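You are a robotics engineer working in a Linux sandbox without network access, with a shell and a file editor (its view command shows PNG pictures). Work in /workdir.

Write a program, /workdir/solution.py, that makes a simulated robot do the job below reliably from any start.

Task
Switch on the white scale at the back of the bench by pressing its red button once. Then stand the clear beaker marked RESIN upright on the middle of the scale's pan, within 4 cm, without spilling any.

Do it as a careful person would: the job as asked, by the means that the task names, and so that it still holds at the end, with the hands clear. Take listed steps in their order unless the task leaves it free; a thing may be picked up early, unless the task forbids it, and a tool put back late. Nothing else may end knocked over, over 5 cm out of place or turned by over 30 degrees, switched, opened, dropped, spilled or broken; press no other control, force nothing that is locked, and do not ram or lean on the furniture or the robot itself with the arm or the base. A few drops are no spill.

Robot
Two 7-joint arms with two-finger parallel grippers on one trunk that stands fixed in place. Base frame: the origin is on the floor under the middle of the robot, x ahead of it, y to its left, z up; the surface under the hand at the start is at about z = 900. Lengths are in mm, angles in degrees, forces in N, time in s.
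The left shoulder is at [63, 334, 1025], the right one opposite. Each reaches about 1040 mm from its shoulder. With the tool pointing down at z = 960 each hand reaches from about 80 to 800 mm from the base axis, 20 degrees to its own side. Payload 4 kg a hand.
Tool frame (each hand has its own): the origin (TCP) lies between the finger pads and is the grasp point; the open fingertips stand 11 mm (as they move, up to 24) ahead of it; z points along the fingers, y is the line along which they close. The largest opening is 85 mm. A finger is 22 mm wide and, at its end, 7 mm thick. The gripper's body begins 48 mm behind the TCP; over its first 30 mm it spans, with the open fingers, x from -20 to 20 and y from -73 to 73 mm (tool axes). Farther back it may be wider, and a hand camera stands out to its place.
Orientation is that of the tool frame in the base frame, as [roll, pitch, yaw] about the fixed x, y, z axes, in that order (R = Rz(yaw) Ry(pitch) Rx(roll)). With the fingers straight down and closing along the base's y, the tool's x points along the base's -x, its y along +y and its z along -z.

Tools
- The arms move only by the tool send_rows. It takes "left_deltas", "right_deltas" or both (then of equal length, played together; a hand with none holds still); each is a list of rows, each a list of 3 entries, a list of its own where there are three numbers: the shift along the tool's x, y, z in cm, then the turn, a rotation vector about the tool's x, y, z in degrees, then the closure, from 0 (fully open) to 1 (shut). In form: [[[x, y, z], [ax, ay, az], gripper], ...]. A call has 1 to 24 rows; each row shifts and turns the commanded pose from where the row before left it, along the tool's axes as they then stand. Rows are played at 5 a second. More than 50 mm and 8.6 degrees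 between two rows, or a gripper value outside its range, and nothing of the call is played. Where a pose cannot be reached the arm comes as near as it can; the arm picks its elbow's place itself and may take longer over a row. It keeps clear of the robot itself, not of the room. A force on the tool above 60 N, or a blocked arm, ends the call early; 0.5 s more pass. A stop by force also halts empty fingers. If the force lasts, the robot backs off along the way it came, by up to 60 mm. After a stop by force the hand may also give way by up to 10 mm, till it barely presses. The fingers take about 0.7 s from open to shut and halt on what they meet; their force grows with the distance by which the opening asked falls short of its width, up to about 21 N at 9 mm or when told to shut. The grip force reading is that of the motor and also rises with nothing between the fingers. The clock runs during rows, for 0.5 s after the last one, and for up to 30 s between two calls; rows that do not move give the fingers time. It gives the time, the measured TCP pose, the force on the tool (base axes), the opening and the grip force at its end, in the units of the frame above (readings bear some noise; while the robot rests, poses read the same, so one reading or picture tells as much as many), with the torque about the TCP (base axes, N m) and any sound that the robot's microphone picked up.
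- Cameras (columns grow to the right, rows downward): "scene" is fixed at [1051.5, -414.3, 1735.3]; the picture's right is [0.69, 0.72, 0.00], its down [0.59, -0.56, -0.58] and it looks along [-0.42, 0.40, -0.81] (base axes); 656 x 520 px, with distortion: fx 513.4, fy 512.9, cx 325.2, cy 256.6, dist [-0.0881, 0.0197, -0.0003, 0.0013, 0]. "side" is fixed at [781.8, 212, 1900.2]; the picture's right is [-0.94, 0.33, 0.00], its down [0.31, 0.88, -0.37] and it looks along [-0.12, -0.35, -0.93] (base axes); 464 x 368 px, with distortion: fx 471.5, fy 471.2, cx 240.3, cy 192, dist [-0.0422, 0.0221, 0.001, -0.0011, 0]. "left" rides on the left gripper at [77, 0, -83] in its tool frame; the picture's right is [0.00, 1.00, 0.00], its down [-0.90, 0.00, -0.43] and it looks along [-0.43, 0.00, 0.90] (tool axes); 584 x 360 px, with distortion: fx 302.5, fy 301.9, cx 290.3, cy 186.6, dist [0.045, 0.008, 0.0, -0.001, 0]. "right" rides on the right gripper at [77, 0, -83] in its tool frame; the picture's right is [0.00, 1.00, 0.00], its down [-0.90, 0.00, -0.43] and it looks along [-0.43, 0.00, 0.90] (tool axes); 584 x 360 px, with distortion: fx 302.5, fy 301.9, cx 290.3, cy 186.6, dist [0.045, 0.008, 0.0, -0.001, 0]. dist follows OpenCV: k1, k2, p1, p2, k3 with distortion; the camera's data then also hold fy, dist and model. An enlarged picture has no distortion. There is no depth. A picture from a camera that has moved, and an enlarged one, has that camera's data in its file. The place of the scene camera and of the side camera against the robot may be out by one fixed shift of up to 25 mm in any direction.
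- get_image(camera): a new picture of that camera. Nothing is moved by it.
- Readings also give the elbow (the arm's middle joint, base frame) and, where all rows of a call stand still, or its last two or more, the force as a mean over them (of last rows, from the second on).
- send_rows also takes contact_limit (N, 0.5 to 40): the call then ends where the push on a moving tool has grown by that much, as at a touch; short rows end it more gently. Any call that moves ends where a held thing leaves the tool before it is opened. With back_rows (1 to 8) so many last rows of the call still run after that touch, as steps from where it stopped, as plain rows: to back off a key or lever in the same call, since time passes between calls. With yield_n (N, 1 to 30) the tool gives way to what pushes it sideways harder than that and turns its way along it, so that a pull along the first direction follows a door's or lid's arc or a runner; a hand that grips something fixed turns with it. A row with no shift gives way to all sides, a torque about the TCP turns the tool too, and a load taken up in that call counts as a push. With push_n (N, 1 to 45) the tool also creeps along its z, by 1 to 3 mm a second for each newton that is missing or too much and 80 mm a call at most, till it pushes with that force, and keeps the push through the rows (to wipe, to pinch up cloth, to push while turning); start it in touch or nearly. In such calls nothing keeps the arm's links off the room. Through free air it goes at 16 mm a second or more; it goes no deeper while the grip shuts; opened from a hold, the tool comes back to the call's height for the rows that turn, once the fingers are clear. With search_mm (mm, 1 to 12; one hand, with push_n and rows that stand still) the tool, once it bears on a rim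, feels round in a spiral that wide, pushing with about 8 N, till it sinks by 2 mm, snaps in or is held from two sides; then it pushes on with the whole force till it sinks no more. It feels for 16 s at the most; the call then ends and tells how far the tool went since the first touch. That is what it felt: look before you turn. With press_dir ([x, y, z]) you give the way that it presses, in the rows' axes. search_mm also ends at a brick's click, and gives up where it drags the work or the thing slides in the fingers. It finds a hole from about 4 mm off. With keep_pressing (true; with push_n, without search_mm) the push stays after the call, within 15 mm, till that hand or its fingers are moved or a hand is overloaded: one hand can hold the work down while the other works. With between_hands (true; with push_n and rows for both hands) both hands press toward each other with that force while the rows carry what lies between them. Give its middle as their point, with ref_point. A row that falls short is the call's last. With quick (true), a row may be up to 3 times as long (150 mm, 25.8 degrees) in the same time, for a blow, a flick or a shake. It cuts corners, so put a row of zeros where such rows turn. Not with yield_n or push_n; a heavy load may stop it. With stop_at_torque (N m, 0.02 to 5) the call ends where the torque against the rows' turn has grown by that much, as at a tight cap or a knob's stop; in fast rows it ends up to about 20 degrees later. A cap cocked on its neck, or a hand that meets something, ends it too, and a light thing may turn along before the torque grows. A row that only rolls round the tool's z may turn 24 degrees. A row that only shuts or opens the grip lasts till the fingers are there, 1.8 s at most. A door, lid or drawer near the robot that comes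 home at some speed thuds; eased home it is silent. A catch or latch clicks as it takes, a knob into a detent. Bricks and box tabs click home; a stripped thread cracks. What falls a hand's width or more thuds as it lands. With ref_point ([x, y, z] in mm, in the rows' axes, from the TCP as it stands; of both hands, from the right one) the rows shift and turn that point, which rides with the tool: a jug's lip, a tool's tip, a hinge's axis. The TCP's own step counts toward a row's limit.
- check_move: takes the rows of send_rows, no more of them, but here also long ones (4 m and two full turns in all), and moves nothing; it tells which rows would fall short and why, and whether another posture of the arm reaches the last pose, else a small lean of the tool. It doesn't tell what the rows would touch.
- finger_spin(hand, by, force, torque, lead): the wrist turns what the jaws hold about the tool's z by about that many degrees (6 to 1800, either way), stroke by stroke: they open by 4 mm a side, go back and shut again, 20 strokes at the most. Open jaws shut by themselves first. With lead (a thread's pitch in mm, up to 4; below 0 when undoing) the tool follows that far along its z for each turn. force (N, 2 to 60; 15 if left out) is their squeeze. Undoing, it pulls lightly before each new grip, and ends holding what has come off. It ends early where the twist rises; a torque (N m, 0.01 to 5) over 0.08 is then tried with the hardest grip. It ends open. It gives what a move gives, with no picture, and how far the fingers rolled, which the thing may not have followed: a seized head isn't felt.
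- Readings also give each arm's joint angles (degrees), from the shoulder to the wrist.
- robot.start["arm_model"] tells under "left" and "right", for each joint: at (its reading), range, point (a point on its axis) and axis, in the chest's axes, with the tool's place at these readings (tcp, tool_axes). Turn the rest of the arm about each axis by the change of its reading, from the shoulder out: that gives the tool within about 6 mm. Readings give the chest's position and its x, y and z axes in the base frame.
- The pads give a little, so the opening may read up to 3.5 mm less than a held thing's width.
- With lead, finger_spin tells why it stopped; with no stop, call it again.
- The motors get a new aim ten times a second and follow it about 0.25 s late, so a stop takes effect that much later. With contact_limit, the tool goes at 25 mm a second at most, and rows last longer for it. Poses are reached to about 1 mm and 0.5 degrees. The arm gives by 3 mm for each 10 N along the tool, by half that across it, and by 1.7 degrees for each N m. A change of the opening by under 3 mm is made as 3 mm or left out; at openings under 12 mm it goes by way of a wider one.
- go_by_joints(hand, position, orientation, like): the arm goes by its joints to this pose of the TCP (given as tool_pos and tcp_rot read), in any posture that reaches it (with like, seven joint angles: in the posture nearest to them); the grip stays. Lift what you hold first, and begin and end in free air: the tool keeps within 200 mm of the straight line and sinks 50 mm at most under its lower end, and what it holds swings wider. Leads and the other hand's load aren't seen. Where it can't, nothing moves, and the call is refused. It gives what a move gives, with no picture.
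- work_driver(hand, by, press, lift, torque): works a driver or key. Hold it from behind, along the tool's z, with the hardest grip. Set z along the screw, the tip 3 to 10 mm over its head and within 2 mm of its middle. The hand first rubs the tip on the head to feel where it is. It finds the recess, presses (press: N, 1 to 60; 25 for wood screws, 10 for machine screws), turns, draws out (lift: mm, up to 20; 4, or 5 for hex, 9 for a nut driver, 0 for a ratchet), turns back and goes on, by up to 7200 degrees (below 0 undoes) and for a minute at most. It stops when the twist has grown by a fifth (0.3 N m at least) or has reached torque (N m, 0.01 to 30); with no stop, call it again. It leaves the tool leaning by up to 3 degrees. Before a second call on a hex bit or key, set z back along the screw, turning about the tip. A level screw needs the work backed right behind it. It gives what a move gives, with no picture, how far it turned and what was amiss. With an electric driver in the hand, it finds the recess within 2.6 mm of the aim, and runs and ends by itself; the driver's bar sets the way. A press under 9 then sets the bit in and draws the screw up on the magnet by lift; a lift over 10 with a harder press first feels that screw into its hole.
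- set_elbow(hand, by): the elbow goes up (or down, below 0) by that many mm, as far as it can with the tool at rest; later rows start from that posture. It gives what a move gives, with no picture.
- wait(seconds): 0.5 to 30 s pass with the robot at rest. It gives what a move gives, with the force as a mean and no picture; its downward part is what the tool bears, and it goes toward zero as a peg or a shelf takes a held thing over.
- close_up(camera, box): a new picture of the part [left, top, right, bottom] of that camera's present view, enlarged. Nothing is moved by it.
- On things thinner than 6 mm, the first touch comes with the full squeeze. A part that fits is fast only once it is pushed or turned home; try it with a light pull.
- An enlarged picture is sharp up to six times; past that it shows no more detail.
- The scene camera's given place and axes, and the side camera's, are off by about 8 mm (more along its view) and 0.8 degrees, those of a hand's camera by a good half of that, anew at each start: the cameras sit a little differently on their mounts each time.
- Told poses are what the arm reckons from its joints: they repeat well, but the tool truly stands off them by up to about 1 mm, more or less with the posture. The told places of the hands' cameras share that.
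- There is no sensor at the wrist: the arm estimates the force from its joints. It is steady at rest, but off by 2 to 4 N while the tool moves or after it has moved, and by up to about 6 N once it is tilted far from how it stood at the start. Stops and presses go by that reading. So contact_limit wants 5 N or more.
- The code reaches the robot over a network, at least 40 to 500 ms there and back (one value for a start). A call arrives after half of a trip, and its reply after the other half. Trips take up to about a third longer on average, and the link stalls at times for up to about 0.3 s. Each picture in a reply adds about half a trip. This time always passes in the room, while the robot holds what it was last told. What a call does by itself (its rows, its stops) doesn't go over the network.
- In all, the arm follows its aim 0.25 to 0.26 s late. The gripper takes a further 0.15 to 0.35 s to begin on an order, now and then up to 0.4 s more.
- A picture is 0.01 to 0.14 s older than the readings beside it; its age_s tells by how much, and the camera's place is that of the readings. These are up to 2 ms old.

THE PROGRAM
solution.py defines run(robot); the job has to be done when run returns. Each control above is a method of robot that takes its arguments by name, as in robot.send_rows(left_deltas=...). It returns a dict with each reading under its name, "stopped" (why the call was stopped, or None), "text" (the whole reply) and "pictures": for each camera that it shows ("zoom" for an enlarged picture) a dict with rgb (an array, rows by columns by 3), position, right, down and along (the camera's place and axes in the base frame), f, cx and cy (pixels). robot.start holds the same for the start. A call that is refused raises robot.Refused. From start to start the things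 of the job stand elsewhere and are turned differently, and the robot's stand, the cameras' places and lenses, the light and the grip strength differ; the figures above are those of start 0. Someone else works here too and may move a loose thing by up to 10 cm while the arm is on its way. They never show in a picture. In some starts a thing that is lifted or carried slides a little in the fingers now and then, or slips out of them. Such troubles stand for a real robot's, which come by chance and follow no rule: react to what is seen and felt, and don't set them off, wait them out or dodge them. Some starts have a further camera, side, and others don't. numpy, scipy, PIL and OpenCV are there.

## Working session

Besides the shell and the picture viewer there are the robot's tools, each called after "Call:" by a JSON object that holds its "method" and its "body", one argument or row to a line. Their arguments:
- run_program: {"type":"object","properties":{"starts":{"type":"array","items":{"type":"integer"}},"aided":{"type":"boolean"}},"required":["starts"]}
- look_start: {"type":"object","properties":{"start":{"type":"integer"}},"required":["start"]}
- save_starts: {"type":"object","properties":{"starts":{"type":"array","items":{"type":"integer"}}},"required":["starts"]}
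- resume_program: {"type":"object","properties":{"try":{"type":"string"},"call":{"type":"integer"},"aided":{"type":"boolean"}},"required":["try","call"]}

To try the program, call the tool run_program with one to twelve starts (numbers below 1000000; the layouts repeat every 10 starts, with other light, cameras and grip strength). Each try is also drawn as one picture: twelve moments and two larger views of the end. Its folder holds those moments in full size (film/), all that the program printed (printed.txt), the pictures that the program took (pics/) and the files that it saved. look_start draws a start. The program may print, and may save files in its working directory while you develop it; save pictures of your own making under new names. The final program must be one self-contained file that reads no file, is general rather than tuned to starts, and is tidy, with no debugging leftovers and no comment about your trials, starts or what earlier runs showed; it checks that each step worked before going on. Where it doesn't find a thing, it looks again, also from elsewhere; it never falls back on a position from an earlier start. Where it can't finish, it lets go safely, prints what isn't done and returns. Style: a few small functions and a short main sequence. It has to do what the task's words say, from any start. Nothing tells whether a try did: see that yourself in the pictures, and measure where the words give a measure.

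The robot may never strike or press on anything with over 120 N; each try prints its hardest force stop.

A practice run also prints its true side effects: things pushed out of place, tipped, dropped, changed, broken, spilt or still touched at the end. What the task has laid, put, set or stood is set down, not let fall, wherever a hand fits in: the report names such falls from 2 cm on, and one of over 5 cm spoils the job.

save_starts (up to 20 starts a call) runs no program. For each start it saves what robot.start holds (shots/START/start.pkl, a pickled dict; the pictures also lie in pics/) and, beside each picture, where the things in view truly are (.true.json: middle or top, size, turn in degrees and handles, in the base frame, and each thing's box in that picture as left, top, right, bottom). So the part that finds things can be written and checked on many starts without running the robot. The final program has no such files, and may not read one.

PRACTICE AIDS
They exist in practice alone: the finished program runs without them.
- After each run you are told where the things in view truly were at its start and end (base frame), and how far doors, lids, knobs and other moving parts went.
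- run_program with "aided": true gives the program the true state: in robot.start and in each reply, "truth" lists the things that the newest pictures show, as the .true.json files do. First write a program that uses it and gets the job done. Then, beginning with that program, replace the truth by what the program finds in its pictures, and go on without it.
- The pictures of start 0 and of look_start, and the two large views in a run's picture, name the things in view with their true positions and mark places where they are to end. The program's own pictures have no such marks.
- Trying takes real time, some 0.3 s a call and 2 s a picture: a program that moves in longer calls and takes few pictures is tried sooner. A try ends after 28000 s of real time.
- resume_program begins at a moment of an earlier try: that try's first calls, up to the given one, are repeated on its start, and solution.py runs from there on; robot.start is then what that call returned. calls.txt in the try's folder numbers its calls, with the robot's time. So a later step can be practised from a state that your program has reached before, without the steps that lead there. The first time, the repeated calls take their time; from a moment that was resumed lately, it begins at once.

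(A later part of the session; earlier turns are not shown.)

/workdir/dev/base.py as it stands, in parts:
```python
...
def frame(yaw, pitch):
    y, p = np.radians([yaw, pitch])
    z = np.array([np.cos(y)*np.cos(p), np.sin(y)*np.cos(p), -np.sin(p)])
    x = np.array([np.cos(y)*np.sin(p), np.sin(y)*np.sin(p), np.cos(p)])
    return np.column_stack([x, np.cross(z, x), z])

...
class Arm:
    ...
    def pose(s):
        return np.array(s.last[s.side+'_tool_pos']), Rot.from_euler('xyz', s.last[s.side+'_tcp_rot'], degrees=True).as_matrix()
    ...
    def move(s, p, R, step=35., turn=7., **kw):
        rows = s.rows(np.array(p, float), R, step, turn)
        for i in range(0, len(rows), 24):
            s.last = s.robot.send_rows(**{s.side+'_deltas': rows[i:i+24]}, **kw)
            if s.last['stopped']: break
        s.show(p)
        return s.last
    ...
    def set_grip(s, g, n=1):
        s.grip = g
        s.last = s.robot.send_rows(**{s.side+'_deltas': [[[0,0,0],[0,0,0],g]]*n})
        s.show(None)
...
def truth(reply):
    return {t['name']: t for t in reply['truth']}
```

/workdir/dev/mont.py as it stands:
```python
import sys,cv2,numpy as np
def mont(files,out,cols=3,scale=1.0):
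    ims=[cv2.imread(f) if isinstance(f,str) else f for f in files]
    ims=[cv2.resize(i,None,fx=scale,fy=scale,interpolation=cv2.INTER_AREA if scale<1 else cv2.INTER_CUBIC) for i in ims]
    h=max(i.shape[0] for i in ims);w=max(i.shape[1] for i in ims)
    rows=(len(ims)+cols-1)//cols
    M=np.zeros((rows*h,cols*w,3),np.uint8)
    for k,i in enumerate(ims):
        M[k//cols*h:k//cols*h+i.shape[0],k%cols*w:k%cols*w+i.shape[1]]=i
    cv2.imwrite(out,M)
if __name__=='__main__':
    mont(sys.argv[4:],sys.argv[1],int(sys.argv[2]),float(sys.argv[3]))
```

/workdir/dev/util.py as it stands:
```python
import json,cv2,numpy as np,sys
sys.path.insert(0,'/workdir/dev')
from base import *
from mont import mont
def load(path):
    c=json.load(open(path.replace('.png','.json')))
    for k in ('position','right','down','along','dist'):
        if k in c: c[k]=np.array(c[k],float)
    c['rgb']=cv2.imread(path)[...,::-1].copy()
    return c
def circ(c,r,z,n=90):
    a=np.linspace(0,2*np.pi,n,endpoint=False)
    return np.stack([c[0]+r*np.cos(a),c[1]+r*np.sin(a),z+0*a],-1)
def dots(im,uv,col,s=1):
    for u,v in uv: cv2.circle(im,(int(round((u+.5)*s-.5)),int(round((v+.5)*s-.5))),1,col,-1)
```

Call:
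{"method": "run_program", "body": {
  "starts": [2,3,4,6],
  "aided": true
}}

```text
start 2: the program ran to its end; ended at 62 s after 35 calls; force stops 0; side effects: none; picture: runs/004_start2/film.png
truly, at the start (base frame, mm): parts scale power button middle [783.0, -120.0, 942.0], slid to -0.0 (shut 0.0, open 4.0); resin cup middle [324.0, 300.0, 950.0], turned 127.0 degrees; parts scale pan top [905.0, -40.0, 973.0], turned -90.0 degrees; finished parts bin middle [561.0, -150.0, 937.0], turned -90.0 degrees; yellow valve spring retainer middle [530.0, 320.0, 955.0], slid to -0.0 (shut 0.0, open 16.0); brake disc middle [491.0, -320.0, 902.0], turned -90.0 degrees; valve spring middle [530.0, 320.0, 917.0], turned 90.0 degrees; blue valve spring retainer middle [605.0, 320.0, 955.0], slid to -0.0 (shut 0.0, open 16.0); valve spring middle [605.0, 320.0, 917.0], turned 90.0 degrees; red valve spring retainer middle [680.0, 320.0, 955.0], slid to -0.0 (shut 0.0, open 16.0); red hub bearing middle [580.0, 430.0, 934.0], slid to 0.0 (shut 0.0, open 14.0)
truly, at the end (base frame, mm): parts scale power button middle [783.0, -120.0, 942.0], slid to -0.0 (shut 0.0, open 4.0); resin cup middle [906.0, -40.0, 1023.0], turned 79.0 degrees; parts scale pan top [905.0, -40.0, 973.0], turned -90.0 degrees; parts scale tare button middle [783.0, -80.0, 942.0], slid to -0.0 (shut 0.0, open 4.0); finished parts bin middle [561.0, -150.0, 937.0], turned -90.0 degrees; centre nut middle [740.0, -340.0, 1004.0], turned 90.0 degrees; brake disc middle [491.0, -320.0, 902.0], turned -90.0 degrees; spring tester zero button middle [793.0, 260.0, 924.0], slid to -0.0 (shut 0.0, open 4.0); spring tester lever middle [861.0, 238.0, 1291.0], turned to -0.0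 degrees (shut 0.0, open 70.0); screwdriver middle [300.0, 850.0, 912.0], turned -80.0 degrees; gold hub bearing middle [540.0, 550.0, 934.0], slid to 0.0 (shut 0.0, open 14.0); spring tester ram middle [885.0, 300.0, 1157.0], slid to -0.0 (shut 0.0, open 75.0); wheel hub middle [540.0, 550.0, 914.0], turned 90.0 degrees; red valve spring retainer middle [680.0, 320.0, 955.0], slid to -0.0 (shut 0.0, open 16.0)
truly, parts that move: parts scale power button slides from 0 (shut) to 4 (open) mm: -0 at the start, -0 to 3.7 on the way, -0 at the end; yellow valve spring retainer slides from 0 (shut) to 16 (open) mm: -0 at the start, -0 to -0 on the way, -0 at the end; blue valve spring retainer slides from 0 (shut) to 16 (open) mm: -0 at the start, -0 to -0 on the way, -0 at the end; red valve spring retainer slides from 0 (shut) to 16 (open) mm: -0 at the start, -0 to -0 on the way, -0 at the end; red hub bearing slides from 0 (shut) to 14 (open) mm: 0 at the start, 0 to 0 on the way, 0 at the end; gold hub bearing slides from 0 (shut) to 14 (open) mm: 0 at the start, 0 to 0 on the way, 0 at the end; parts scale tare button slides from 0 (shut) to 4 (open) mm: -0 at the start, -0 to -0 on the way, -0 at the end; spring tester zero button slides from 0 (shut) to 4 (open) mm: -0 at the start, -0 to -0 on the way, -0 at the end
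3, 1131.0] [180.0, -49.9, 67.4] F [3.4, -0.7, 2.7] q [-45.7, -16.6, -92.9, 107.4, -56.3, 31.6, 51.6] el [-36.8, -248.0, 1426.1] op 85.1 0.0 None []
SHOT O ([324.0, 300.0, 950.0], 0)
yaw 67.6244104283572 -30.0
34.6 [ 285.9  207.5 1060. ] [285.9, 207.6, 1059.7] [-179.6, -65.9, 67.2] F [3.3, 1.3, 0.2] q [-63.4, -30.7, -106.5, 125.7, -133.2, 43.3, 120.9] el [-50.1, -139.0, 1384.1] op 85.1 0.0 None []
SHOT H ([324.0, 300.0, 950.0], 0)
37.7 [303.1 249.1 960. ] [303.7, 249.9, 959.6] [-179.6, -66.1, 67.3] F [3.9, 0.1, 1.2] q [-87.4, -39.3, -138.6, 124.3, -156.4, 49.7, 144.2] el [30.9, -61.0, 1348.0] op 85.1 0.0 None []
SHOT G0 ([324.0, 300.0, 950.0], 0)
39.8 [323.2 298.2 950. ] [322.7, 297.7, 950.8] [-179.6, -66.0, 67.3] F [1.4, 1.7, 0.7] q [-89.4, -43.5, -140.6, 114.9, -155.8, 44.9, 140.7] el [39.8, -37.1, 1326.9] op 85.1 0.1 None []
SHOT G ([324.0, 300.0, 950.0], 0)
42.4 None [322.2, 298.0, 951.3] [179.2, -66.2, 68.7] F [1.1, 2.1, 3.9] q [-89.0, -43.7, -140.1, 115.0, -155.6, 45.3, 140.9] el [37.8, -36.1, 1326.1] op 74.8 28.9 None []
SHOT C ([323.0, 301.0, 950.0], 0)
45.0 [ 323.2  298.2 1055. ] [323.8, 298.2, 1054.9] [-179.9, -66.1, 67.3] F [3.7, -0.6, 0.3] q [-90.3, -29.1, -143.8, 109.8, -144.1, 27.9, 135.8] el [43.9, -121.9, 1391.2] op 74.8 28.2 None []
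SHOT L ([325.0, 302.0, 1054.0], 0)
52.3 [ 903.1  -40.7 1055. ] [904.1, -38.6, 1054.4] [179.6, -66.1, 19.7] F [2.0, 1.9, -0.4] q [-147.4, -53.3, -143.2, 62.2, -96.4, 20.3, 73.6] el [337.0, -132.9, 1273.1] op 74.8 28.5 None []
SHOT A ([907.0, -38.0, 1053.0], 0)
56.4 [ 903.1  -40.7 1015. ] [902.6, -41.2, 1024.4] [179.5, -65.9, 19.8] F [0.6, 0.8, 1.5] q [-146.5, -55.4, -141.7, 64.7, -107.5, 21.1, 83.3] el [340.9, -124.0, 1261.0] op 74.8 28.4 stopped in row 14 (right hand): the force on the tool changed by as much as was asked; the commanded pose now lies on the row's line, as far along as the tool got []
SHOT D ([906.0, -40.0, 1023.0], 0)
57.9 None [902.6, -41.2, 1024.4] [179.6, -65.9, 19.8] F [0.6, 0.7, 1.1] q [-146.5, -55.4, -141.7, 64.7, -107.4, 21.1, 83.3] el [340.9, -124.0, 1261.0] op 84.7 0.0 None []
60.0 [ 827.1  -67.6 1034.4] [827.4, -67.3, 1034.2] [-179.4, -65.8, 18.8] F [1.4, 2.7, 2.6] q [-138.6, -47.8, -134.0, 84.2, -124.0, 28.1, 100.8] el [285.9, -110.0, 1303.9] op 84.7 0.0 None []
61.7 [ 742.4  -97.  1094.2] [741.7, -97.5, 1094.9] [179.4, -66.2, 19.3] F [1.4, 1.1, -0.6] q [-130.5, -33.8, -128.7, 99.1, -121.9, 27.5, 106.2] el [203.0, -138.9, 1371.9] op 84.7 0.0 None []
SHOT E ([906.0, -40.0, 1023.0], 0)

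start 3: the program ran to its end; ended at 52 s after 34 calls; force stops 0; side effects: none; picture: runs/004_start3/film.png
truly, at the start (base frame, mm): parts scale power button middle [832.0, -170.0, 942.0], slid to -0.0 (shut 0.0, open 4.0); resin cup middle [675.0, 7.0, 950.0], turned 105.0 degrees; parts scale pan top [955.0, -90.0, 973.0], turned -90.0 degrees; yellow valve spring retainer middle [580.0, 270.0, 955.0], slid to -0.0 (shut 0.0, open 16.0); finished parts bin middle [575.0, -200.0, 937.0], turned -90.0 degrees; valve spring middle [580.0, 270.0, 917.0], turned 90.0 degrees; brake disc middle [505.0, -370.0, 902.0], turned -90.0 degrees; blue valve spring retainer middle [655.0, 270.0, 955.0], slid to -0.0 (shut 0.0, open 16.0); valve spring middle [655.0, 270.0, 917.0], turned 90.0 degrees
truly, at the end (base frame, mm): parts scale power button middle [832.0, -170.0, 942.0], slid to -0.0 (shut 0.0, open 4.0); resin cup middle [954.0, -90.0, 1023.0], turned 92.0 degrees; parts scale pan top [955.0, -90.0, 973.0], turned -90.0 degrees; parts scale tare button middle [832.0, -130.0, 942.0], slid to -0.0 (shut 0.0, open 4.0); centre nut middle [790.0, -390.0, 1004.0], turned 90.0 degrees; finished parts bin middle [575.0, -200.0, 937.0], turned -90.0 degrees; screwdriver middle [350.0, 800.0, 912.0], turned -80.0 degrees; spring tester zero button middle [843.0, 210.0, 924.0], slid to -0.0 (shut 0.0, open 4.0); spring tester lever middle [911.0, 188.0, 1291.0], turned to -0.0 degrees (shut 0.0, open 70.0); brake disc middle [505.0, -370.0, 902.0], turned -90.0 degrees; spring tester ram middle [935.0, 250.0, 1157.0], slid to -0.0 (shut 0.0, open 75.0); red valve spring retainer middle [730.0, 270.0, 955.0], slid to -0.0 (shut 0.0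, open 16.0); valve spring middle [730.0, 270.0, 917.0], turned 90.0 degrees; blue valve spring retainer middle [655.0, 270.0, 955.0], slid to -0.0 (shut 0.0, open 16.0)
truly, parts that move: parts scale power button slides from 0 (shut) to 4 (open) mm: -0 at the start, -0 to 3.2 on the way, -0 at the end; yellow valve spring retainer slides from 0 (shut) to 16 (open) mm: -0 at the start, -0 to -0 on the way, -0 at the end; blue valve spring retainer slides from 0 (shut) to 16 (open) mm: -0 at the start, -0 to -0 on the way, -0 at the end; parts scale tare button slides from 0 (shut) to 4 (open) mm: -0 at the start, -0 to -0 on the way, -0 at the end; spring tester zero button slides from 0 (shut) to 4 (open) mm: -0 at the start, -0 to -0 on the way, -0 at the end; red valve spring retainer slides from 0 (shut) to 16 (open) mm: -0 at the start, -0 to -0 on the way, -0 at the end; red hub bearing slides from 0 (shut) to 14 (open) mm: 0 at the start, 0 to 0 on the way, 0 at the end; spring tester ram slides from 0 (shut) to 75 (open) mm: -0 at the start, -0 to -0 on the way, -0 at the end
.1, 1129.6] [-179.8, -49.8, 28.9] F [-0.9, 0.1, -1.1] q [-92.8, -17.1, -101.7, 104.7, -56.0, 31.4, 50.8] el [53.2, -199.9, 1424.8] op 85.1 0.0 None []
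SHOT O ([675.0, 7.0, 950.0], 0)
yaw 29.126094706038366 -30.0
31.5 [ 587.6  -41.7 1060. ] [587.1, -41.3, 1060.6] [179.9, -66.0, 29.1] F [-2.4, 0.6, 1.1] q [-104.1, -31.8, -109.0, 122.8, -133.2, 42.0, 119.6] el [102.1, -107.2, 1379.0] op 85.1 0.1 None []
SHOT H ([675.0, 7.0, 950.0], 0)
33.9 [627.  -19.8 960. ] [627.1, -18.6, 960.1] [180.0, -65.9, 29.1] F [-1.1, -0.6, 1.5] q [-113.6, -50.8, -116.9, 120.5, -147.5, 55.1, 121.4] el [178.0, -21.9, 1286.1] op 85.1 0.0 None []
SHOT G0 ([675.0, 7.0, 950.0], 0)
35.6 [673.3   6.  950. ] [673.8, 5.8, 950.4] [179.5, -66.3, 29.6] F [0.3, 0.6, 0.3] q [-116.8, -55.0, -119.5, 111.0, -147.9, 51.1, 117.8] el [203.8, -13.0, 1262.1] op 85.1 0.0 None []
SHOT G ([675.0, 7.0, 950.0], 0)
38.3 None [673.6, 5.6, 950.6] [179.7, -66.4, 29.5] F [-2.2, 0.8, 2.6] q [-116.8, -55.0, -119.4, 111.1, -148.0, 51.2, 117.7] el [203.1, -13.1, 1262.0] op 73.3 36.7 None []
SHOT C ([676.0, 6.0, 950.0], 0)
40.5 [ 673.3    6.  1055. ] [673.5, 5.9, 1054.7] [-179.7, -65.9, 29.0] F [1.4, 2.1, 0.4] q [-115.3, -40.0, -118.8, 105.8, -129.8, 38.2, 109.1] el [164.0, -75.0, 1343.1] op 73.3 36.2 None []
SHOT L ([676.0, 7.0, 1054.0], 1)
43.5 [ 953.1  -90.5 1055. ] [953.8, -91.8, 1054.8] [179.8, -65.9, 15.4] F [-0.1, 0.4, -1.0] q [-149.5, -61.1, -128.1, 51.5, -93.8, 27.9, 56.2] el [372.0, -128.1, 1223.1] op 72.9 34.0 None []
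SHOT A ([957.0, -91.0, 1059.0], 2)
47.4 [ 953.1  -90.5 1015. ] [952.3, -90.5, 1019.9] [179.6, -66.5, 15.5] F [0.0, 0.1, 1.3] q [-148.8, -62.9, -129.7, 55.0, -103.9, 25.6, 67.1] el [373.8, -121.1, 1211.9] op 72.9 33.7 stopped in row 14 (right hand): the force on the tool changed by as much as was asked; the commanded pose now lies on the row's line, as far along as the tool got []
SHOT D ([956.0, -90.0, 1024.0], 2)
48.6 None [952.3, -90.4, 1020.0] [180.0, -66.0, 15.2] F [-1.0, -1.1, 1.9] q [-149.0, -62.9, -129.6, 54.5, -102.1, 26.0, 65.0] el [374.8, -122.0, 1211.9] op 85.1 0.0 None []
50.4 [ 875.1 -111.5 1030. ] [874.2, -111.8, 1029.9] [180.0, -66.0, 15.2] F [-0.7, -0.8, 1.6] q [-141.0, -54.6, -125.9, 76.8, -120.1, 30.9, 88.1] el [318.9, -100.1, 1264.0] op 85.1 0.1 None []
51.8 [ 787.4 -135.5 1089.9] [786.8, -135.0, 1089.5] [180.0, -66.0, 15.2] F [-0.4, -2.4, 0.9] q [-132.6, -41.5, -120.6, 92.9, -117.5, 33.0, 93.9] el [241.0, -112.3, 1336.1] op 85.1 0.0 None []
SHOT E ([954.0, -90.0, 1023.0], 0)

start 4: the program ran to its end; ended at 55 s after 34 calls; force stops 0; side effects: none; picture: runs/004_start4/film.png
truly, at the start (base frame, mm): parts scale power button middle [832.0, -70.0, 942.0], slid to -0.0 (shut 0.0, open 4.0); resin cup middle [655.0, 264.0, 950.0], turned -140.0 degrees; parts scale pan top [955.0, 10.0, 973.0], turned -90.0 degrees; brake disc middle [580.0, -145.0, 902.0], turned -90.0 degrees; yellow valve spring retainer middle [580.0, 370.0, 955.0], slid to -0.0 (shut 0.0, open 16.0); finished parts bin middle [650.0, 25.0, 937.0], turned -90.0 degrees; valve spring middle [580.0, 370.0, 917.0], turned 90.0 degrees; blue valve spring retainer middle [655.0, 370.0, 955.0], slid to -0.0 (shut 0.0, open 16.0)
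truly, at the end (base frame, mm): parts scale power button middle [832.0, -70.0, 942.0], slid to -0.0 (shut 0.0, open 4.0); resin cup middle [956.0, 9.0, 1023.0], turned -160.0 degrees; parts scale pan top [955.0, 10.0, 973.0], turned -90.0 degrees; parts scale tare button middle [832.0, -30.0, 942.0], slid to -0.0 (shut 0.0, open 4.0); finished parts bin middle [650.0, 25.0, 937.0], turned -90.0 degrees; centre nut middle [790.0, -290.0, 1004.0], turned 90.0 degrees; brake disc middle [580.0, -145.0, 902.0], turned -90.0 degrees; spring tester zero button middle [843.0, 310.0, 924.0], slid to -0.0 (shut 0.0, open 4.0); spring tester lever middle [911.0, 288.0, 1291.0], turned to -0.0 degrees (shut 0.0, open 70.0); spring tester ram middle [935.0, 350.0, 1157.0], slid to -0.0 (shut 0.0, open 75.0); screwdriver middle [350.0, 900.0, 912.0], turned -80.0 degrees; red valve spring retainer middle [730.0, 370.0, 955.0], slid to -0.0 (shut 0.0, open 16.0)
truly, parts that move: parts scale power button slides from 0 (shut) to 4 (open) mm: -0 at the start, -0 to 3.2 on the way, -0 at the end; yellow valve spring retainer slides from 0 (shut) to 16 (open) mm: -0 at the start, -0 to -0 on the way, -0 at the end; blue valve spring retainer slides from 0 (shut) to 16 (open) mm: -0 at the start, -0 to -0 on the way, -0 at the end; parts scale tare button slides from 0 (shut) to 4 (open) mm: -0 at the start, -0 to -0 on the way, -0 at the end; spring tester zero button slides from 0 (shut) to 4 (open) mm: -0 at the start, -0 to -0 on the way, -0 at the end; red valve spring retainer slides from 0 (shut) to 16 (open) mm: -0 at the start, -0 to -0 on the way, -0 at the end; red hub bearing slides from 0 (shut) to 14 (open) mm: 0 at the start, 0 to 0 on the way, 0 at the end; spring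 tester lever turns from 0 (shut) to 70 (open) degrees: -0 at the start, -0 to -0 on the way, -0 at the end
 1.5] q [-30.6, -31.0, -51.7, 95.7, -37.8, 56.8, 17.5] el [-134.1, -224.1, 1382.8] op 85.1 0.0 None []
SHOT B ([655.0, 264.0, 950.0], 0)
29.9 [ 560.   168.1 1130. ] [560.6, 167.7, 1130.3] [179.9, -49.6, 45.5] F [-0.7, 2.4, 2.9] q [-102.2, -34.2, -117.2, 80.3, -63.7, 42.9, 46.0] el [96.3, -91.1, 1370.0] op 85.1 0.0 None []
SHOT O ([655.0, 264.0, 950.0], 0)
yaw 45.28888383528062 -30.0
32.4 [ 584.6  192.9 1060. ] [584.6, 194.0, 1060.0] [179.7, -66.3, 45.7] F [1.5, 1.8, 2.3] q [-104.0, -41.5, -124.6, 97.6, -127.2, 33.5, 105.8] el [114.0, -52.2, 1336.1] op 85.1 0.0 None []
SHOT H ([655.0, 264.0, 950.0], 0)
34.4 [616.3 224.9 960. ] [616.0, 224.5, 959.6] [179.8, -66.3, 45.6] F [-0.1, 2.2, 1.6] q [-107.0, -57.1, -125.0, 93.2, -142.1, 39.8, 110.3] el [148.9, 15.0, 1249.1] op 85.1 0.1 None []
SHOT G0 ([655.0, 264.0, 950.0], 0)
36.4 [653.6 262.6 950. ] [654.5, 262.5, 950.3] [-178.9, -65.7, 44.0] F [-0.2, 1.5, 1.0] q [-112.0, -60.4, -129.5, 80.8, -136.9, 33.0, 103.6] el [183.0, 17.0, 1228.1] op 85.1 0.1 None []
SHOT G ([655.0, 264.0, 950.0], 0)
38.5 None [654.2, 262.8, 950.1] [-179.3, -65.7, 44.4] F [0.3, 1.3, 0.5] q [-111.9, -60.5, -129.3, 80.8, -136.9, 33.0, 103.7] el [183.0, 18.1, 1228.1] op 74.4 28.3 None []
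SHOT C ([656.0, 263.0, 950.0], 0)
40.9 [ 653.6  262.6 1055. ] [653.7, 262.7, 1054.6] [-179.6, -65.7, 44.7] F [1.4, 2.3, 0.2] q [-114.7, -48.8, -135.2, 76.2, -112.4, 25.1, 88.2] el [179.0, -33.1, 1298.8] op 73.6 25.5 None []
SHOT L ([656.0, 264.0, 1055.0], 1)
45.1 [ 953.1    9.3 1055. ] [953.8, 10.8, 1057.1] [179.7, -66.5, 21.6] F [0.7, 1.8, 2.0] q [-147.2, -65.6, -126.7, 39.6, -86.1, 28.8, 43.6] el [376.2, -107.9, 1193.8] op 72.8 23.6 None []
SHOT A ([958.0, 10.0, 1059.0], 3)
49.0 [ 953.1    9.3 1015. ] [953.4, 8.9, 1022.0] [179.5, -66.8, 21.5] F [1.8, 2.4, 5.5] q [-147.2, -66.4, -131.7, 43.4, -91.0, 24.4, 52.8] el [377.0, -106.8, 1189.1] op 72.8 23.9 None []
SHOT D ([957.0, 9.0, 1024.0], 2)
50.9 None [953.5, 8.9, 1022.1] [179.5, -66.8, 21.6] F [1.6, 1.9, 1.3] q [-147.2, -66.4, -131.7, 43.5, -91.2, 24.4, 53.0] el [377.0, -106.0, 1189.0] op 85.1 0.1 None []
52.8 [ 878.9  -19.9 1032.1] [878.5, -20.4, 1026.3] [180.0, -65.3, 21.1] F [2.2, 2.1, 1.8] q [-140.7, -55.6, -133.4, 68.1, -110.4, 25.8, 81.3] el [320.0, -96.1, 1259.1] op 85.1 0.1 None []
54.3 [ 794.5  -52.8 1086.3] [794.8, -52.9, 1085.9] [-180.0, -65.7, 21.1] F [1.9, 2.9, 2.2] q [-132.9, -42.3, -128.6, 86.1, -113.1, 28.7, 91.0] el [244.0, -109.1, 1332.1] op 85.1 0.0 None []
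SHOT E ([956.0, 9.0, 1023.0], 0)

start 6: the program ran to its end; ended at 61 s after 35 calls; force stops 0; side effects: none; picture: runs/004_start6/film.png
truly, at the start (base frame, mm): parts scale power button middle [733.0, -170.0, 942.0], slid to -0.0 (shut 0.0, open 4.0); resin cup middle [416.0, 366.0, 950.0], turned -1.0 degrees; parts scale pan top [855.0, -90.0, 973.0], turned -90.0 degrees; yellow valve spring retainer middle [480.0, 270.0, 955.0], slid to -0.0 (shut 0.0, open 16.0); valve spring middle [480.0, 270.0, 917.0], turned 90.0 degrees; blue valve spring retainer middle [555.0, 270.0, 955.0], slid to -0.0 (shut 0.0, open 16.0); brake disc middle [480.0, -261.0, 902.0], turned -90.0 degrees; valve spring middle [555.0, 270.0, 917.0], turned 90.0 degrees; finished parts bin middle [550.0, -91.0, 937.0], turned -90.0 degrees; red hub bearing middle [530.0, 380.0, 934.0], slid to 0.0 (shut 0.0, open 14.0); red valve spring retainer middle [630.0, 270.0, 955.0], slid to -0.0 (shut 0.0, open 16.0); wheel hub middle [530.0, 380.0, 914.0], turned 90.0 degrees; valve spring middle [630.0, 270.0, 917.0], turned 90.0 degrees; gold hub bearing middle [490.0, 500.0, 934.0], slid to 0.0 (shut 0.0, open 14.0)
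truly, at the end (base frame, mm): parts scale power button middle [733.0, -170.0, 942.0], slid to -0.0 (shut 0.0, open 4.0); resin cup middle [855.0, -91.0, 1023.0], turned -37.0 degrees; parts scale pan top [855.0, -90.0, 973.0], turned -90.0 degrees; parts scale tare button middle [733.0, -130.0, 942.0], slid to -0.0 (shut 0.0, open 4.0); finished parts bin middle [550.0, -91.0, 937.0], turned -90.0 degrees; centre nut middle [690.0, -390.0, 1004.0], turned 90.0 degrees; brake disc middle [480.0, -261.0, 902.0], turned -90.0 degrees; screwdriver middle [250.0, 800.0, 912.0], turned -80.0 degrees; spring tester zero button middle [743.0, 210.0, 924.0], slid to -0.0 (shut 0.0, open 4.0); spring tester lever middle [811.0, 188.0, 1291.0], turned to -0.0 degrees (shut 0.0, open 70.0); gold hub bearing middle [490.0, 500.0, 934.0], slid to 0.0 (shut 0.0, open 14.0); spring tester ram middle [835.0, 250.0, 1157.0], slid to -0.0 (shut 0.0, open 75.0); wheel hub middle [490.0, 500.0, 914.0], turned 90.0 degrees; wheel bearing middle [500.0, 770.0, 906.0], turned -90.0 degrees; red valve spring retainer middle [630.0, 270.0, 955.0], slid to -0.0 (shut 0.0, open 16.0); wheel bearing middle [470.0, 850.0, 906.0], turned -90.0 degrees
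truly, parts that move: parts scale power button slides from 0 (shut) to 4 (open) mm: -0 at the start, -0 to 3.7 on the way, -0 at the end; yellow valve spring retainer slides from 0 (shut) to 16 (open) mm: -0 at the start, -0 to -0 on the way, -0 at the end; blue valve spring retainer slides from 0 (shut) to 16 (open) mm: -0 at the start, -0 to -0 on the way, -0 at the end; red hub bearing slides from 0 (shut) to 14 (open) mm: 0 at the start, 0 to 0 on the way, 0 at the end; red valve spring retainer slides from 0 (shut) to 16 (open) mm: -0 at the start, -0 to -0 on the way, -0 at the end; gold hub bearing slides from 0 (shut) to 14 (open) mm: 0 at the start, 0 to 0 on the way, 0 at the end; parts scale tare button slides from 0 (shut) to 4 (open) mm: -0 at the start, -0 to -0 on the way, -0 at the end; spring tester zero button slides from 0 (shut) to 4 (open) mm: -0 at the start, -0 to -0 on the way, -0 at the end
1.4] [-179.5, -50.3, 63.0] F [-0.7, 2.4, -0.7] q [-74.8, -27.8, -110.7, 92.1, -65.0, 39.4, 52.1] el [-6.1, -139.3, 1393.9] op 85.2 0.1 None []
SHOT O ([416.0, 366.0, 950.0], 0)
yaw 53.238843098644196 -30.0
34.4 [ 356.2  285.9 1060. ] [356.5, 285.8, 1060.2] [179.4, -66.2, 54.0] F [-0.7, 2.8, -1.1] q [-96.7, -26.9, -159.5, 107.9, -20.9, -19.0, 7.1] el [64.9, -137.2, 1398.9] op 85.2 0.0 None []
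SHOT H ([416.0, 366.0, 950.0], 0)
36.5 [383.1 321.9 960. ] [382.4, 321.8, 958.6] [-179.6, -65.8, 52.9] F [-1.8, 3.2, -0.4] q [-97.1, -42.6, -156.0, 104.3, -7.2, -28.1, -13.0] el [78.0, -42.9, 1333.0] op 85.2 0.0 None []
SHOT G0 ([416.0, 366.0, 950.0], 0)
38.6 [414.8 364.4 950. ] [414.5, 364.4, 949.4] [179.1, -65.8, 54.2] F [-1.3, 2.2, -1.6] q [-99.9, -47.9, -156.5, 93.7, -5.8, -23.0, -14.3] el [96.9, -18.2, 1304.9] op 85.2 0.0 None []
SHOT G ([416.0, 366.0, 950.0], 0)
40.9 None [414.1, 363.7, 949.9] [179.2, -65.8, 54.0] F [-1.3, 2.7, -1.5] q [-99.9, -47.8, -156.5, 93.9, -5.8, -23.1, -14.3] el [96.9, -17.9, 1306.0] op 73.6 33.6 None []
SHOT C ([416.0, 366.0, 950.0], 0)
43.7 [ 414.8  364.4 1055. ] [415.4, 364.2, 1055.3] [-179.3, -66.1, 52.6] F [-1.3, 2.6, -3.6] q [-99.5, -38.0, -155.4, 89.2, -2.5, -9.7, -14.3] el [86.0, -69.8, 1355.0] op 73.6 32.7 None []
SHOT L ([417.0, 366.0, 1055.0], 1)
50.9 [ 853.1  -90.6 1055. ] [852.4, -90.7, 1056.1] [179.6, -66.0, 17.5] F [-0.5, 2.3, -3.0] q [-147.7, -44.4, -146.7, 79.2, 63.2, -19.7, -79.0] el [302.2, -157.0, 1322.8] op 73.6 32.8 None []
SHOT A ([855.0, -90.0, 1056.0], 0)
54.9 [ 853.1  -90.6 1015. ] [852.9, -90.7, 1022.9] [179.5, -66.1, 17.6] F [-0.6, 1.8, -0.2] q [-145.1, -48.3, -141.8, 81.2, 53.2, -24.0, -72.9] el [310.0, -135.0, 1302.1] op 73.6 32.7 stopped in row 14 (right hand): the force on the tool changed by as much as was asked; the commanded pose now lies on the row's line, as far along as the tool got []
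SHOT D ([855.0, -90.0, 1023.0], 0)
56.6 None [852.4, -91.6, 1023.0] [179.5, -66.1, 17.6] F [0.1, 1.5, -0.8] q [-145.2, -48.3, -141.7, 81.3, 53.2, -24.1, -72.9] el [310.0, -135.0, 1302.1] op 85.2 0.1 None []
58.6 [ 775.9 -115.2 1033. ] [775.2, -114.6, 1033.0] [-179.9, -65.9, 17.0] F [-0.1, 2.4, 0.1] q [-137.4, -41.3, -133.8, 98.1, 45.8, -31.1, -64.0] el [255.9, -128.0, 1337.9] op 85.2 0.0 None []
60.1 [ 689.2 -141.1 1093. ] [688.4, -141.5, 1092.6] [-179.9, -65.8, 16.9] F [-0.7, 2.0, 0.3] q [-130.2, -25.4, -129.8, 110.7, 50.2, -27.2, -59.5] el [167.0, -179.1, 1403.1] op 85.2 0.1 None []
SHOT E ([855.0, -91.0, 1023.0], 0)
```

```bash
cd /workdir; ls runs runs/*start2; for d in runs/00[4-7]*; do echo $d; grep -E "SHOT|MOVED|heard|yaw" $d/printed.txt | tr '\n' ';'; echo; done
```

```text
runs:
002_start1
003_start0
004_start2
004_start3
004_start4
004_start6

runs/004_start2:
calls.txt
film
film.png
log.pkl
pics
printed.txt
solution.py
runs/004_start2
SHOT S ([324.0, 300.0, 950.0], 0);SHOT P0 ([324.0, 300.0, 950.0], 0);heard click;SHOT P1 ([324.0, 300.0, 950.0], 0);heard None;SHOT P2 ([324.0, 300.0, 950.0], 0);SHOT B ([324.0, 300.0, 950.0], 0);SHOT O ([324.0, 300.0, 950.0], 0);yaw 67.6244104283572 -30.0;SHOT H ([324.0, 300.0, 950.0], 0);SHOT G0 ([324.0, 300.0, 950.0], 0);SHOT G ([324.0, 300.0, 950.0], 0);SHOT C ([323.0, 301.0, 950.0], 0);SHOT L ([325.0, 302.0, 1054.0], 0);SHOT A ([907.0, -38.0, 1053.0], 0);SHOT D ([906.0, -40.0, 1023.0], 0);SHOT E ([906.0, -40.0, 1023.0], 0);
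runs/004_start3
SHOT S ([675.0, 7.0, 950.0], 0);SHOT P0 ([675.0, 7.0, 950.0], 0);heard click;SHOT P1 ([675.0, 7.0, 950.0], 0);heard None;SHOT P2 ([675.0, 7.0, 950.0], 0);SHOT B ([675.0, 7.0, 950.0], 0);SHOT O ([675.0, 7.0, 950.0], 0);yaw 29.126094706038366 -30.0;SHOT H ([675.0, 7.0, 950.0], 0);SHOT G0 ([675.0, 7.0, 950.0], 0);SHOT G ([675.0, 7.0, 950.0], 0);SHOT C ([676.0, 6.0, 950.0], 0);SHOT L ([676.0, 7.0, 1054.0], 1);SHOT A ([957.0, -91.0, 1059.0], 2);SHOT D ([956.0, -90.0, 1024.0], 2);SHOT E ([954.0, -90.0, 1023.0], 0);
runs/004_start4
SHOT S ([655.0, 264.0, 950.0], 0);SHOT P0 ([655.0, 264.0, 950.0], 0);heard click;SHOT P1 ([655.0, 264.0, 950.0], 0);heard None;SHOT P2 ([655.0, 264.0, 950.0], 0);SHOT B ([655.0, 264.0, 950.0], 0);SHOT O ([655.0, 264.0, 950.0], 0);yaw 45.28888383528062 -30.0;SHOT H ([655.0, 264.0, 950.0], 0);SHOT G0 ([655.0, 264.0, 950.0], 0);SHOT G ([655.0, 264.0, 950.0], 0);SHOT C ([656.0, 263.0, 950.0], 0);SHOT L ([656.0, 264.0, 1055.0], 1);SHOT A ([958.0, 10.0, 1059.0], 3);SHOT D ([957.0, 9.0, 1024.0], 2);SHOT E ([956.0, 9.0, 1023.0], 0);
runs/004_start6
SHOT S ([416.0, 366.0, 950.0], 0);SHOT P0 ([416.0, 366.0, 950.0], 0);heard click;SHOT P1 ([416.0, 366.0, 950.0], 0);heard None;SHOT P2 ([416.0, 366.0, 950.0], 0);SHOT B ([416.0, 366.0, 950.0], 0);SHOT O ([416.0, 366.0, 950.0], 0);yaw 53.238843098644196 -30.0;SHOT H ([416.0, 366.0, 950.0], 0);SHOT G0 ([416.0, 366.0, 950.0], 0);SHOT G ([416.0, 366.0, 950.0], 0);SHOT C ([416.0, 366.0, 950.0], 0);SHOT L ([417.0, 366.0, 1055.0], 1);SHOT A ([855.0, -90.0, 1056.0], 0);SHOT D ([855.0, -90.0, 1023.0], 0);SHOT E ([855.0, -91.0, 1023.0], 0);
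```

```bash
cd /workdir; cat > dev/t2.py <<'E'
from util import *
out=[]
for s in (2,3,4,6):
    L=pickle.load(open(f'runs/004_start{s}/log.pkl','rb'))
    out+=[e['pic']['rgb'][...,::-1] for e in L if e['tag'] in ('S','B','O','A')]
mont(out,'view/a.png',4,0.8)
E
python3 dev/t2.py; for s in 2 3 4 6; do head -8 runs/004_start$s/printed.txt | cut -c1-230 | sed -n '1p'; grep -B1 "heard click" runs/004_start$s/printed.txt | head -1 | cut -c1-120; done
```

```text
4.6 [ 250  640 1230] [250.3, 640.2, 1229.7] [-179.8, 0.1, -130.1] F [1.8, -1.0, -0.8] q [69.3, -30.7, 78.3, 64.4, 34.2, 117.6, 154.8] el [-3.9, 530.0, 1390.1] op 85.1 0.1 None []
22.4 [ 765.6 -120.   954.1] [757.6, -119.9, 953.5] [-179.9, -38.0, -0.1] F [-1.2, 2.5, 1.4] q [-129.1, -54.7, -114.4, 76
4.4 [ 250  640 1230] [249.9, 639.6, 1229.7] [-180.0, 0.1, -130.2] F [2.9, 0.7, 2.1] q [69.0, -30.5, 78.1, 64.6, 34.2, 117.4, 154.8] el [-5.0, 528.0, 1390.0] op 85.1 0.1 None []
20.5 [ 815.6 -170.   954.1] [806.8, -169.9, 954.0] [-179.8, -38.0, -0.2] F [-5.5, -1.3, 1.0] q [-138.9, -56.8, -116.5, 6
4.3 [ 250  640 1230] [249.8, 640.6, 1230.2] [180.0, 0.0, -129.9] F [0.6, 0.1, -1.9] q [69.5, -30.5, 78.7, 64.2, 34.2, 117.7, 154.9] el [-3.1, 529.0, 1389.8] op 85.1 0.1 None []
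20.9 [815.6 -70.  954.1] [806.9, -69.9, 954.2] [179.7, -37.3, 0.1] F [-2.0, 1.0, 2.2] q [-133.1, -62.3, -111.8, 57.7, -5
4.3 [ 250  640 1230] [250.2, 639.9, 1229.4] [180.0, 0.2, -130.2] F [0.2, -0.8, 2.1] q [69.1, -30.5, 78.4, 64.6, 34.2, 117.4, 155.0] el [-3.9, 528.1, 1391.0] op 85.2 0.0 None []
21.4 [ 715.6 -170.   954.1] [707.4, -169.5, 954.9] [179.9, -37.8, -0.1] F [-2.3, 1.7, -0.5] q [-127.7, -46.7, -116.6, 90
```

View /workdir/view/a.png

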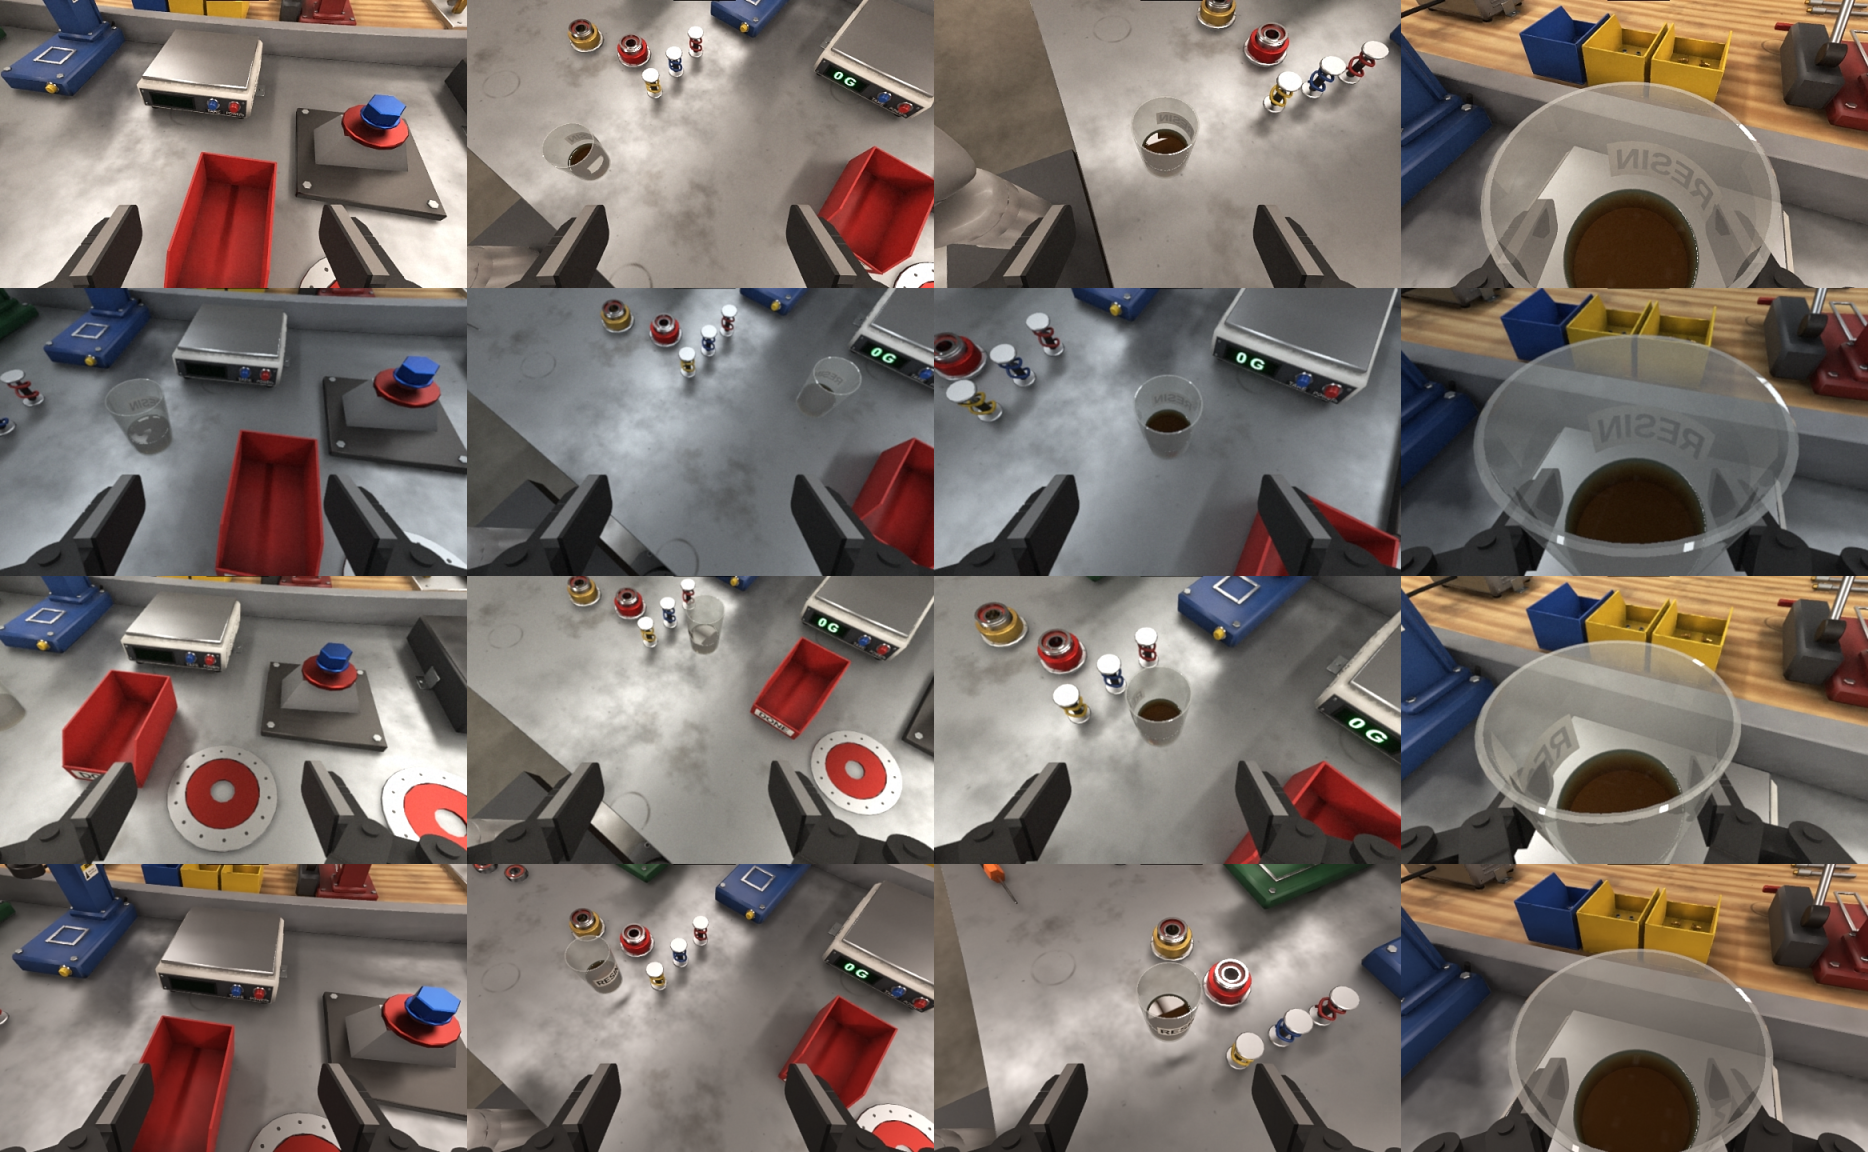

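```bash
cd /workdir; cp solution.py dev/collect1.py; sed -n '20,26p' runs/004_start4/calls.txt; cat dev/base.py > solution.py; cat >> solution.py <<'E'

Arm.show = lambda s, p: None
def heading(yaw): return np.array([np.cos(np.radians(yaw)), np.sin(np.radians(yaw)), 0])
def state(robot, a):
    r = robot.get_image(camera='right'); c = truth(r)['resin cup']
    d = np.array(c['centre']) - a.pose()[0]
    return c, '(%.0f %.0f t%d o%.1f f%.0f)' % (d @ heading(45), d[2], c['tilt'], a.last['right_opening'], a.last['right_grip_force'])
def run(robot):
    a = Arm(robot, 'right'); a.last = robot.wait(seconds=0.5)
    R = frame(45, 24); h = heading(45)
    for back, z, grip in ((2, 950, 1.0), (8, 950, 1.0), (-2, 950, 1.0), (2, 950, 0.2), (4, 962, 1.0), (2, 950, 1.0)):
        c, _ = state(robot, a)
        g = np.array([*c['centre'][:2], z]) - back*h
        a.move(g - 30*h, R, step=12); a.move(g, R, step=8)
        a.set_grip(grip); out = [state(robot, a)[1]]
        a.move(g + [0,0,60], R, step=15); out.append(state(robot, a)[1])
        for k in range(2):
            a.move(g + [0,0,60] - 80*h, R, step=25); a.move(g + [0,0,60], R, step=25); out.append(state(robot, a)[1])
        a.move(g + [0,0,12], R, step=15)
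        a.move(g + [0,0,-15], R, step=3, contact_limit=6)
        a.set_grip(0.0)
        print(back, z, grip, *out)
E
```

```text
20 34.6 s get_image
21 36.4 s send_rows
22 36.6 s get_image
23 38.5 s send_rows
24 38.7 s get_image
25 40.9 s send_rows
26 41.1 s get_image
```

Call:
{"method": "resume_program", "body": {
  "try": "runs/004_start4",
  "call": 20,
  "aided": true
}}

```text
start 4: the program ran to its end; ended at 148 s after 97 calls; force stops 0; side effects: none; picture: runs/005_start4/film.png
truly, at the start (base frame, mm): parts scale power button middle [832.0, -70.0, 942.0], slid to -0.0 (shut 0.0, open 4.0); resin cup middle [655.0, 264.0, 950.0], turned -140.0 degrees; parts scale pan top [955.0, 10.0, 973.0], turned -90.0 degrees; brake disc middle [580.0, -145.0, 902.0], turned -90.0 degrees; yellow valve spring retainer middle [580.0, 370.0, 955.0], slid to -0.0 (shut 0.0, open 16.0); finished parts bin middle [650.0, 25.0, 937.0], turned -90.0 degrees; valve spring middle [580.0, 370.0, 917.0], turned 90.0 degrees; blue valve spring retainer middle [655.0, 370.0, 955.0], slid to -0.0 (shut 0.0, open 16.0)
truly, at the end (base frame, mm): parts scale power button middle [832.0, -70.0, 942.0], slid to -0.0 (shut 0.0, open 4.0); resin cup middle [661.0, 258.0, 950.0], turned -133.0 degrees; parts scale pan top [955.0, 10.0, 973.0], turned -90.0 degrees; blue valve spring retainer middle [655.0, 370.0, 955.0], slid to -0.0 (shut 0.0, open 16.0); valve spring middle [655.0, 370.0, 917.0], turned 90.0 degrees; red valve spring retainer middle [730.0, 370.0, 955.0], slid to -0.0 (shut 0.0, open 16.0); yellow valve spring retainer middle [580.0, 370.0, 955.0], slid to -0.0 (shut 0.0, open 16.0); valve spring middle [730.0, 370.0,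 917.0], turned 90.0 degrees; valve spring middle [580.0, 370.0, 917.0], turned 90.0 degrees; spring tester zero button middle [843.0, 310.0, 924.0], slid to -0.0 (shut 0.0, open 4.0); red hub bearing middle [630.0, 480.0, 934.0], slid to 0.0 (shut 0.0, open 14.0); wheel hub middle [630.0, 480.0, 914.0], turned 90.0 degrees; finished parts bin middle [650.0, 25.0, 937.0], turned -90.0 degrees; parts scale tare button middle [832.0, -30.0, 942.0], slid to -0.0 (shut 0.0, open 4.0); gold hub bearing middle [590.0, 600.0, 934.0], slid to 0.0 (shut 0.0, open 14.0); wheel hub middle [590.0, 600.0, 914.0], turned 90.0 degrees
truly, parts that move: parts scale power button slides from 0 (shut) to 4 (open) mm: -0 at the start, -0 to 3.2 on the way, -0 at the end; yellow valve spring retainer slides from 0 (shut) to 16 (open) mm: -0 at the start, -0 to -0 on the way, -0 at the end; blue valve spring retainer slides from 0 (shut) to 16 (open) mm: -0 at the start, -0 to -0 on the way, -0 at the end; parts scale tare button slides from 0 (shut) to 4 (open) mm: -0 at the start, -0 to -0 on the way, -0 at the end; spring tester zero button slides from 0 (shut) to 4 (open) mm: -0 at the start, -0 to -0 on the way, -0 at the end; red valve spring retainer slides from 0 (shut) to 16 (open) mm: -0 at the start, -0 to -0 on the way, -0 at the end; red hub bearing slides from 0 (shut) to 14 (open) mm: 0 at the start, 0 to 0 on the way, 0 at the end; spring tester lever turns from 0 (shut) to 70 (open) degrees: -0 at the start, -0 to -0 on the way, -0 at the end
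2 950 1.0 (2 -0 t0 o74.4 f28) (3 0 t1 o73.6 f26) (4 -0 t1 o73.6 f26) (4 2 t4 o72.8 f24)
8 950 1.0 (8 -0 t0 o73.3 f27) (8 0 t0 o73.3 f28) (9 -0 t0 o73.3 f27) (9 -0 t0 o73.3 f27)
-2 950 1.0 (0 -1 t0 o73.9 f28) (0 -2 t0 o73.6 f27) (-0 -1 t0 o73.6 f28) (-1 -1 t1 o73.6 f28)
2 950 0.2 (1 -0 t0 o73.6 f22) (2 -1 t1 o73.6 f22) (2 1 t1 o73.3 f17) (2 1 t1 o73.3 f17)
4 962 1.0 (5 -13 t0 o74.9 f28) (5 -12 t2 o74.4 f27) (5 -11 t2 o74.4 f27) (5 -11 t2 o74.4 f27)
2 950 1.0 (2 0 t0 o73.3 f28) (-2 -11 t12 o74.4 f28) (1 -5 t10 o73.6 f28) (2 -2 t10 o73.3 f27)
```

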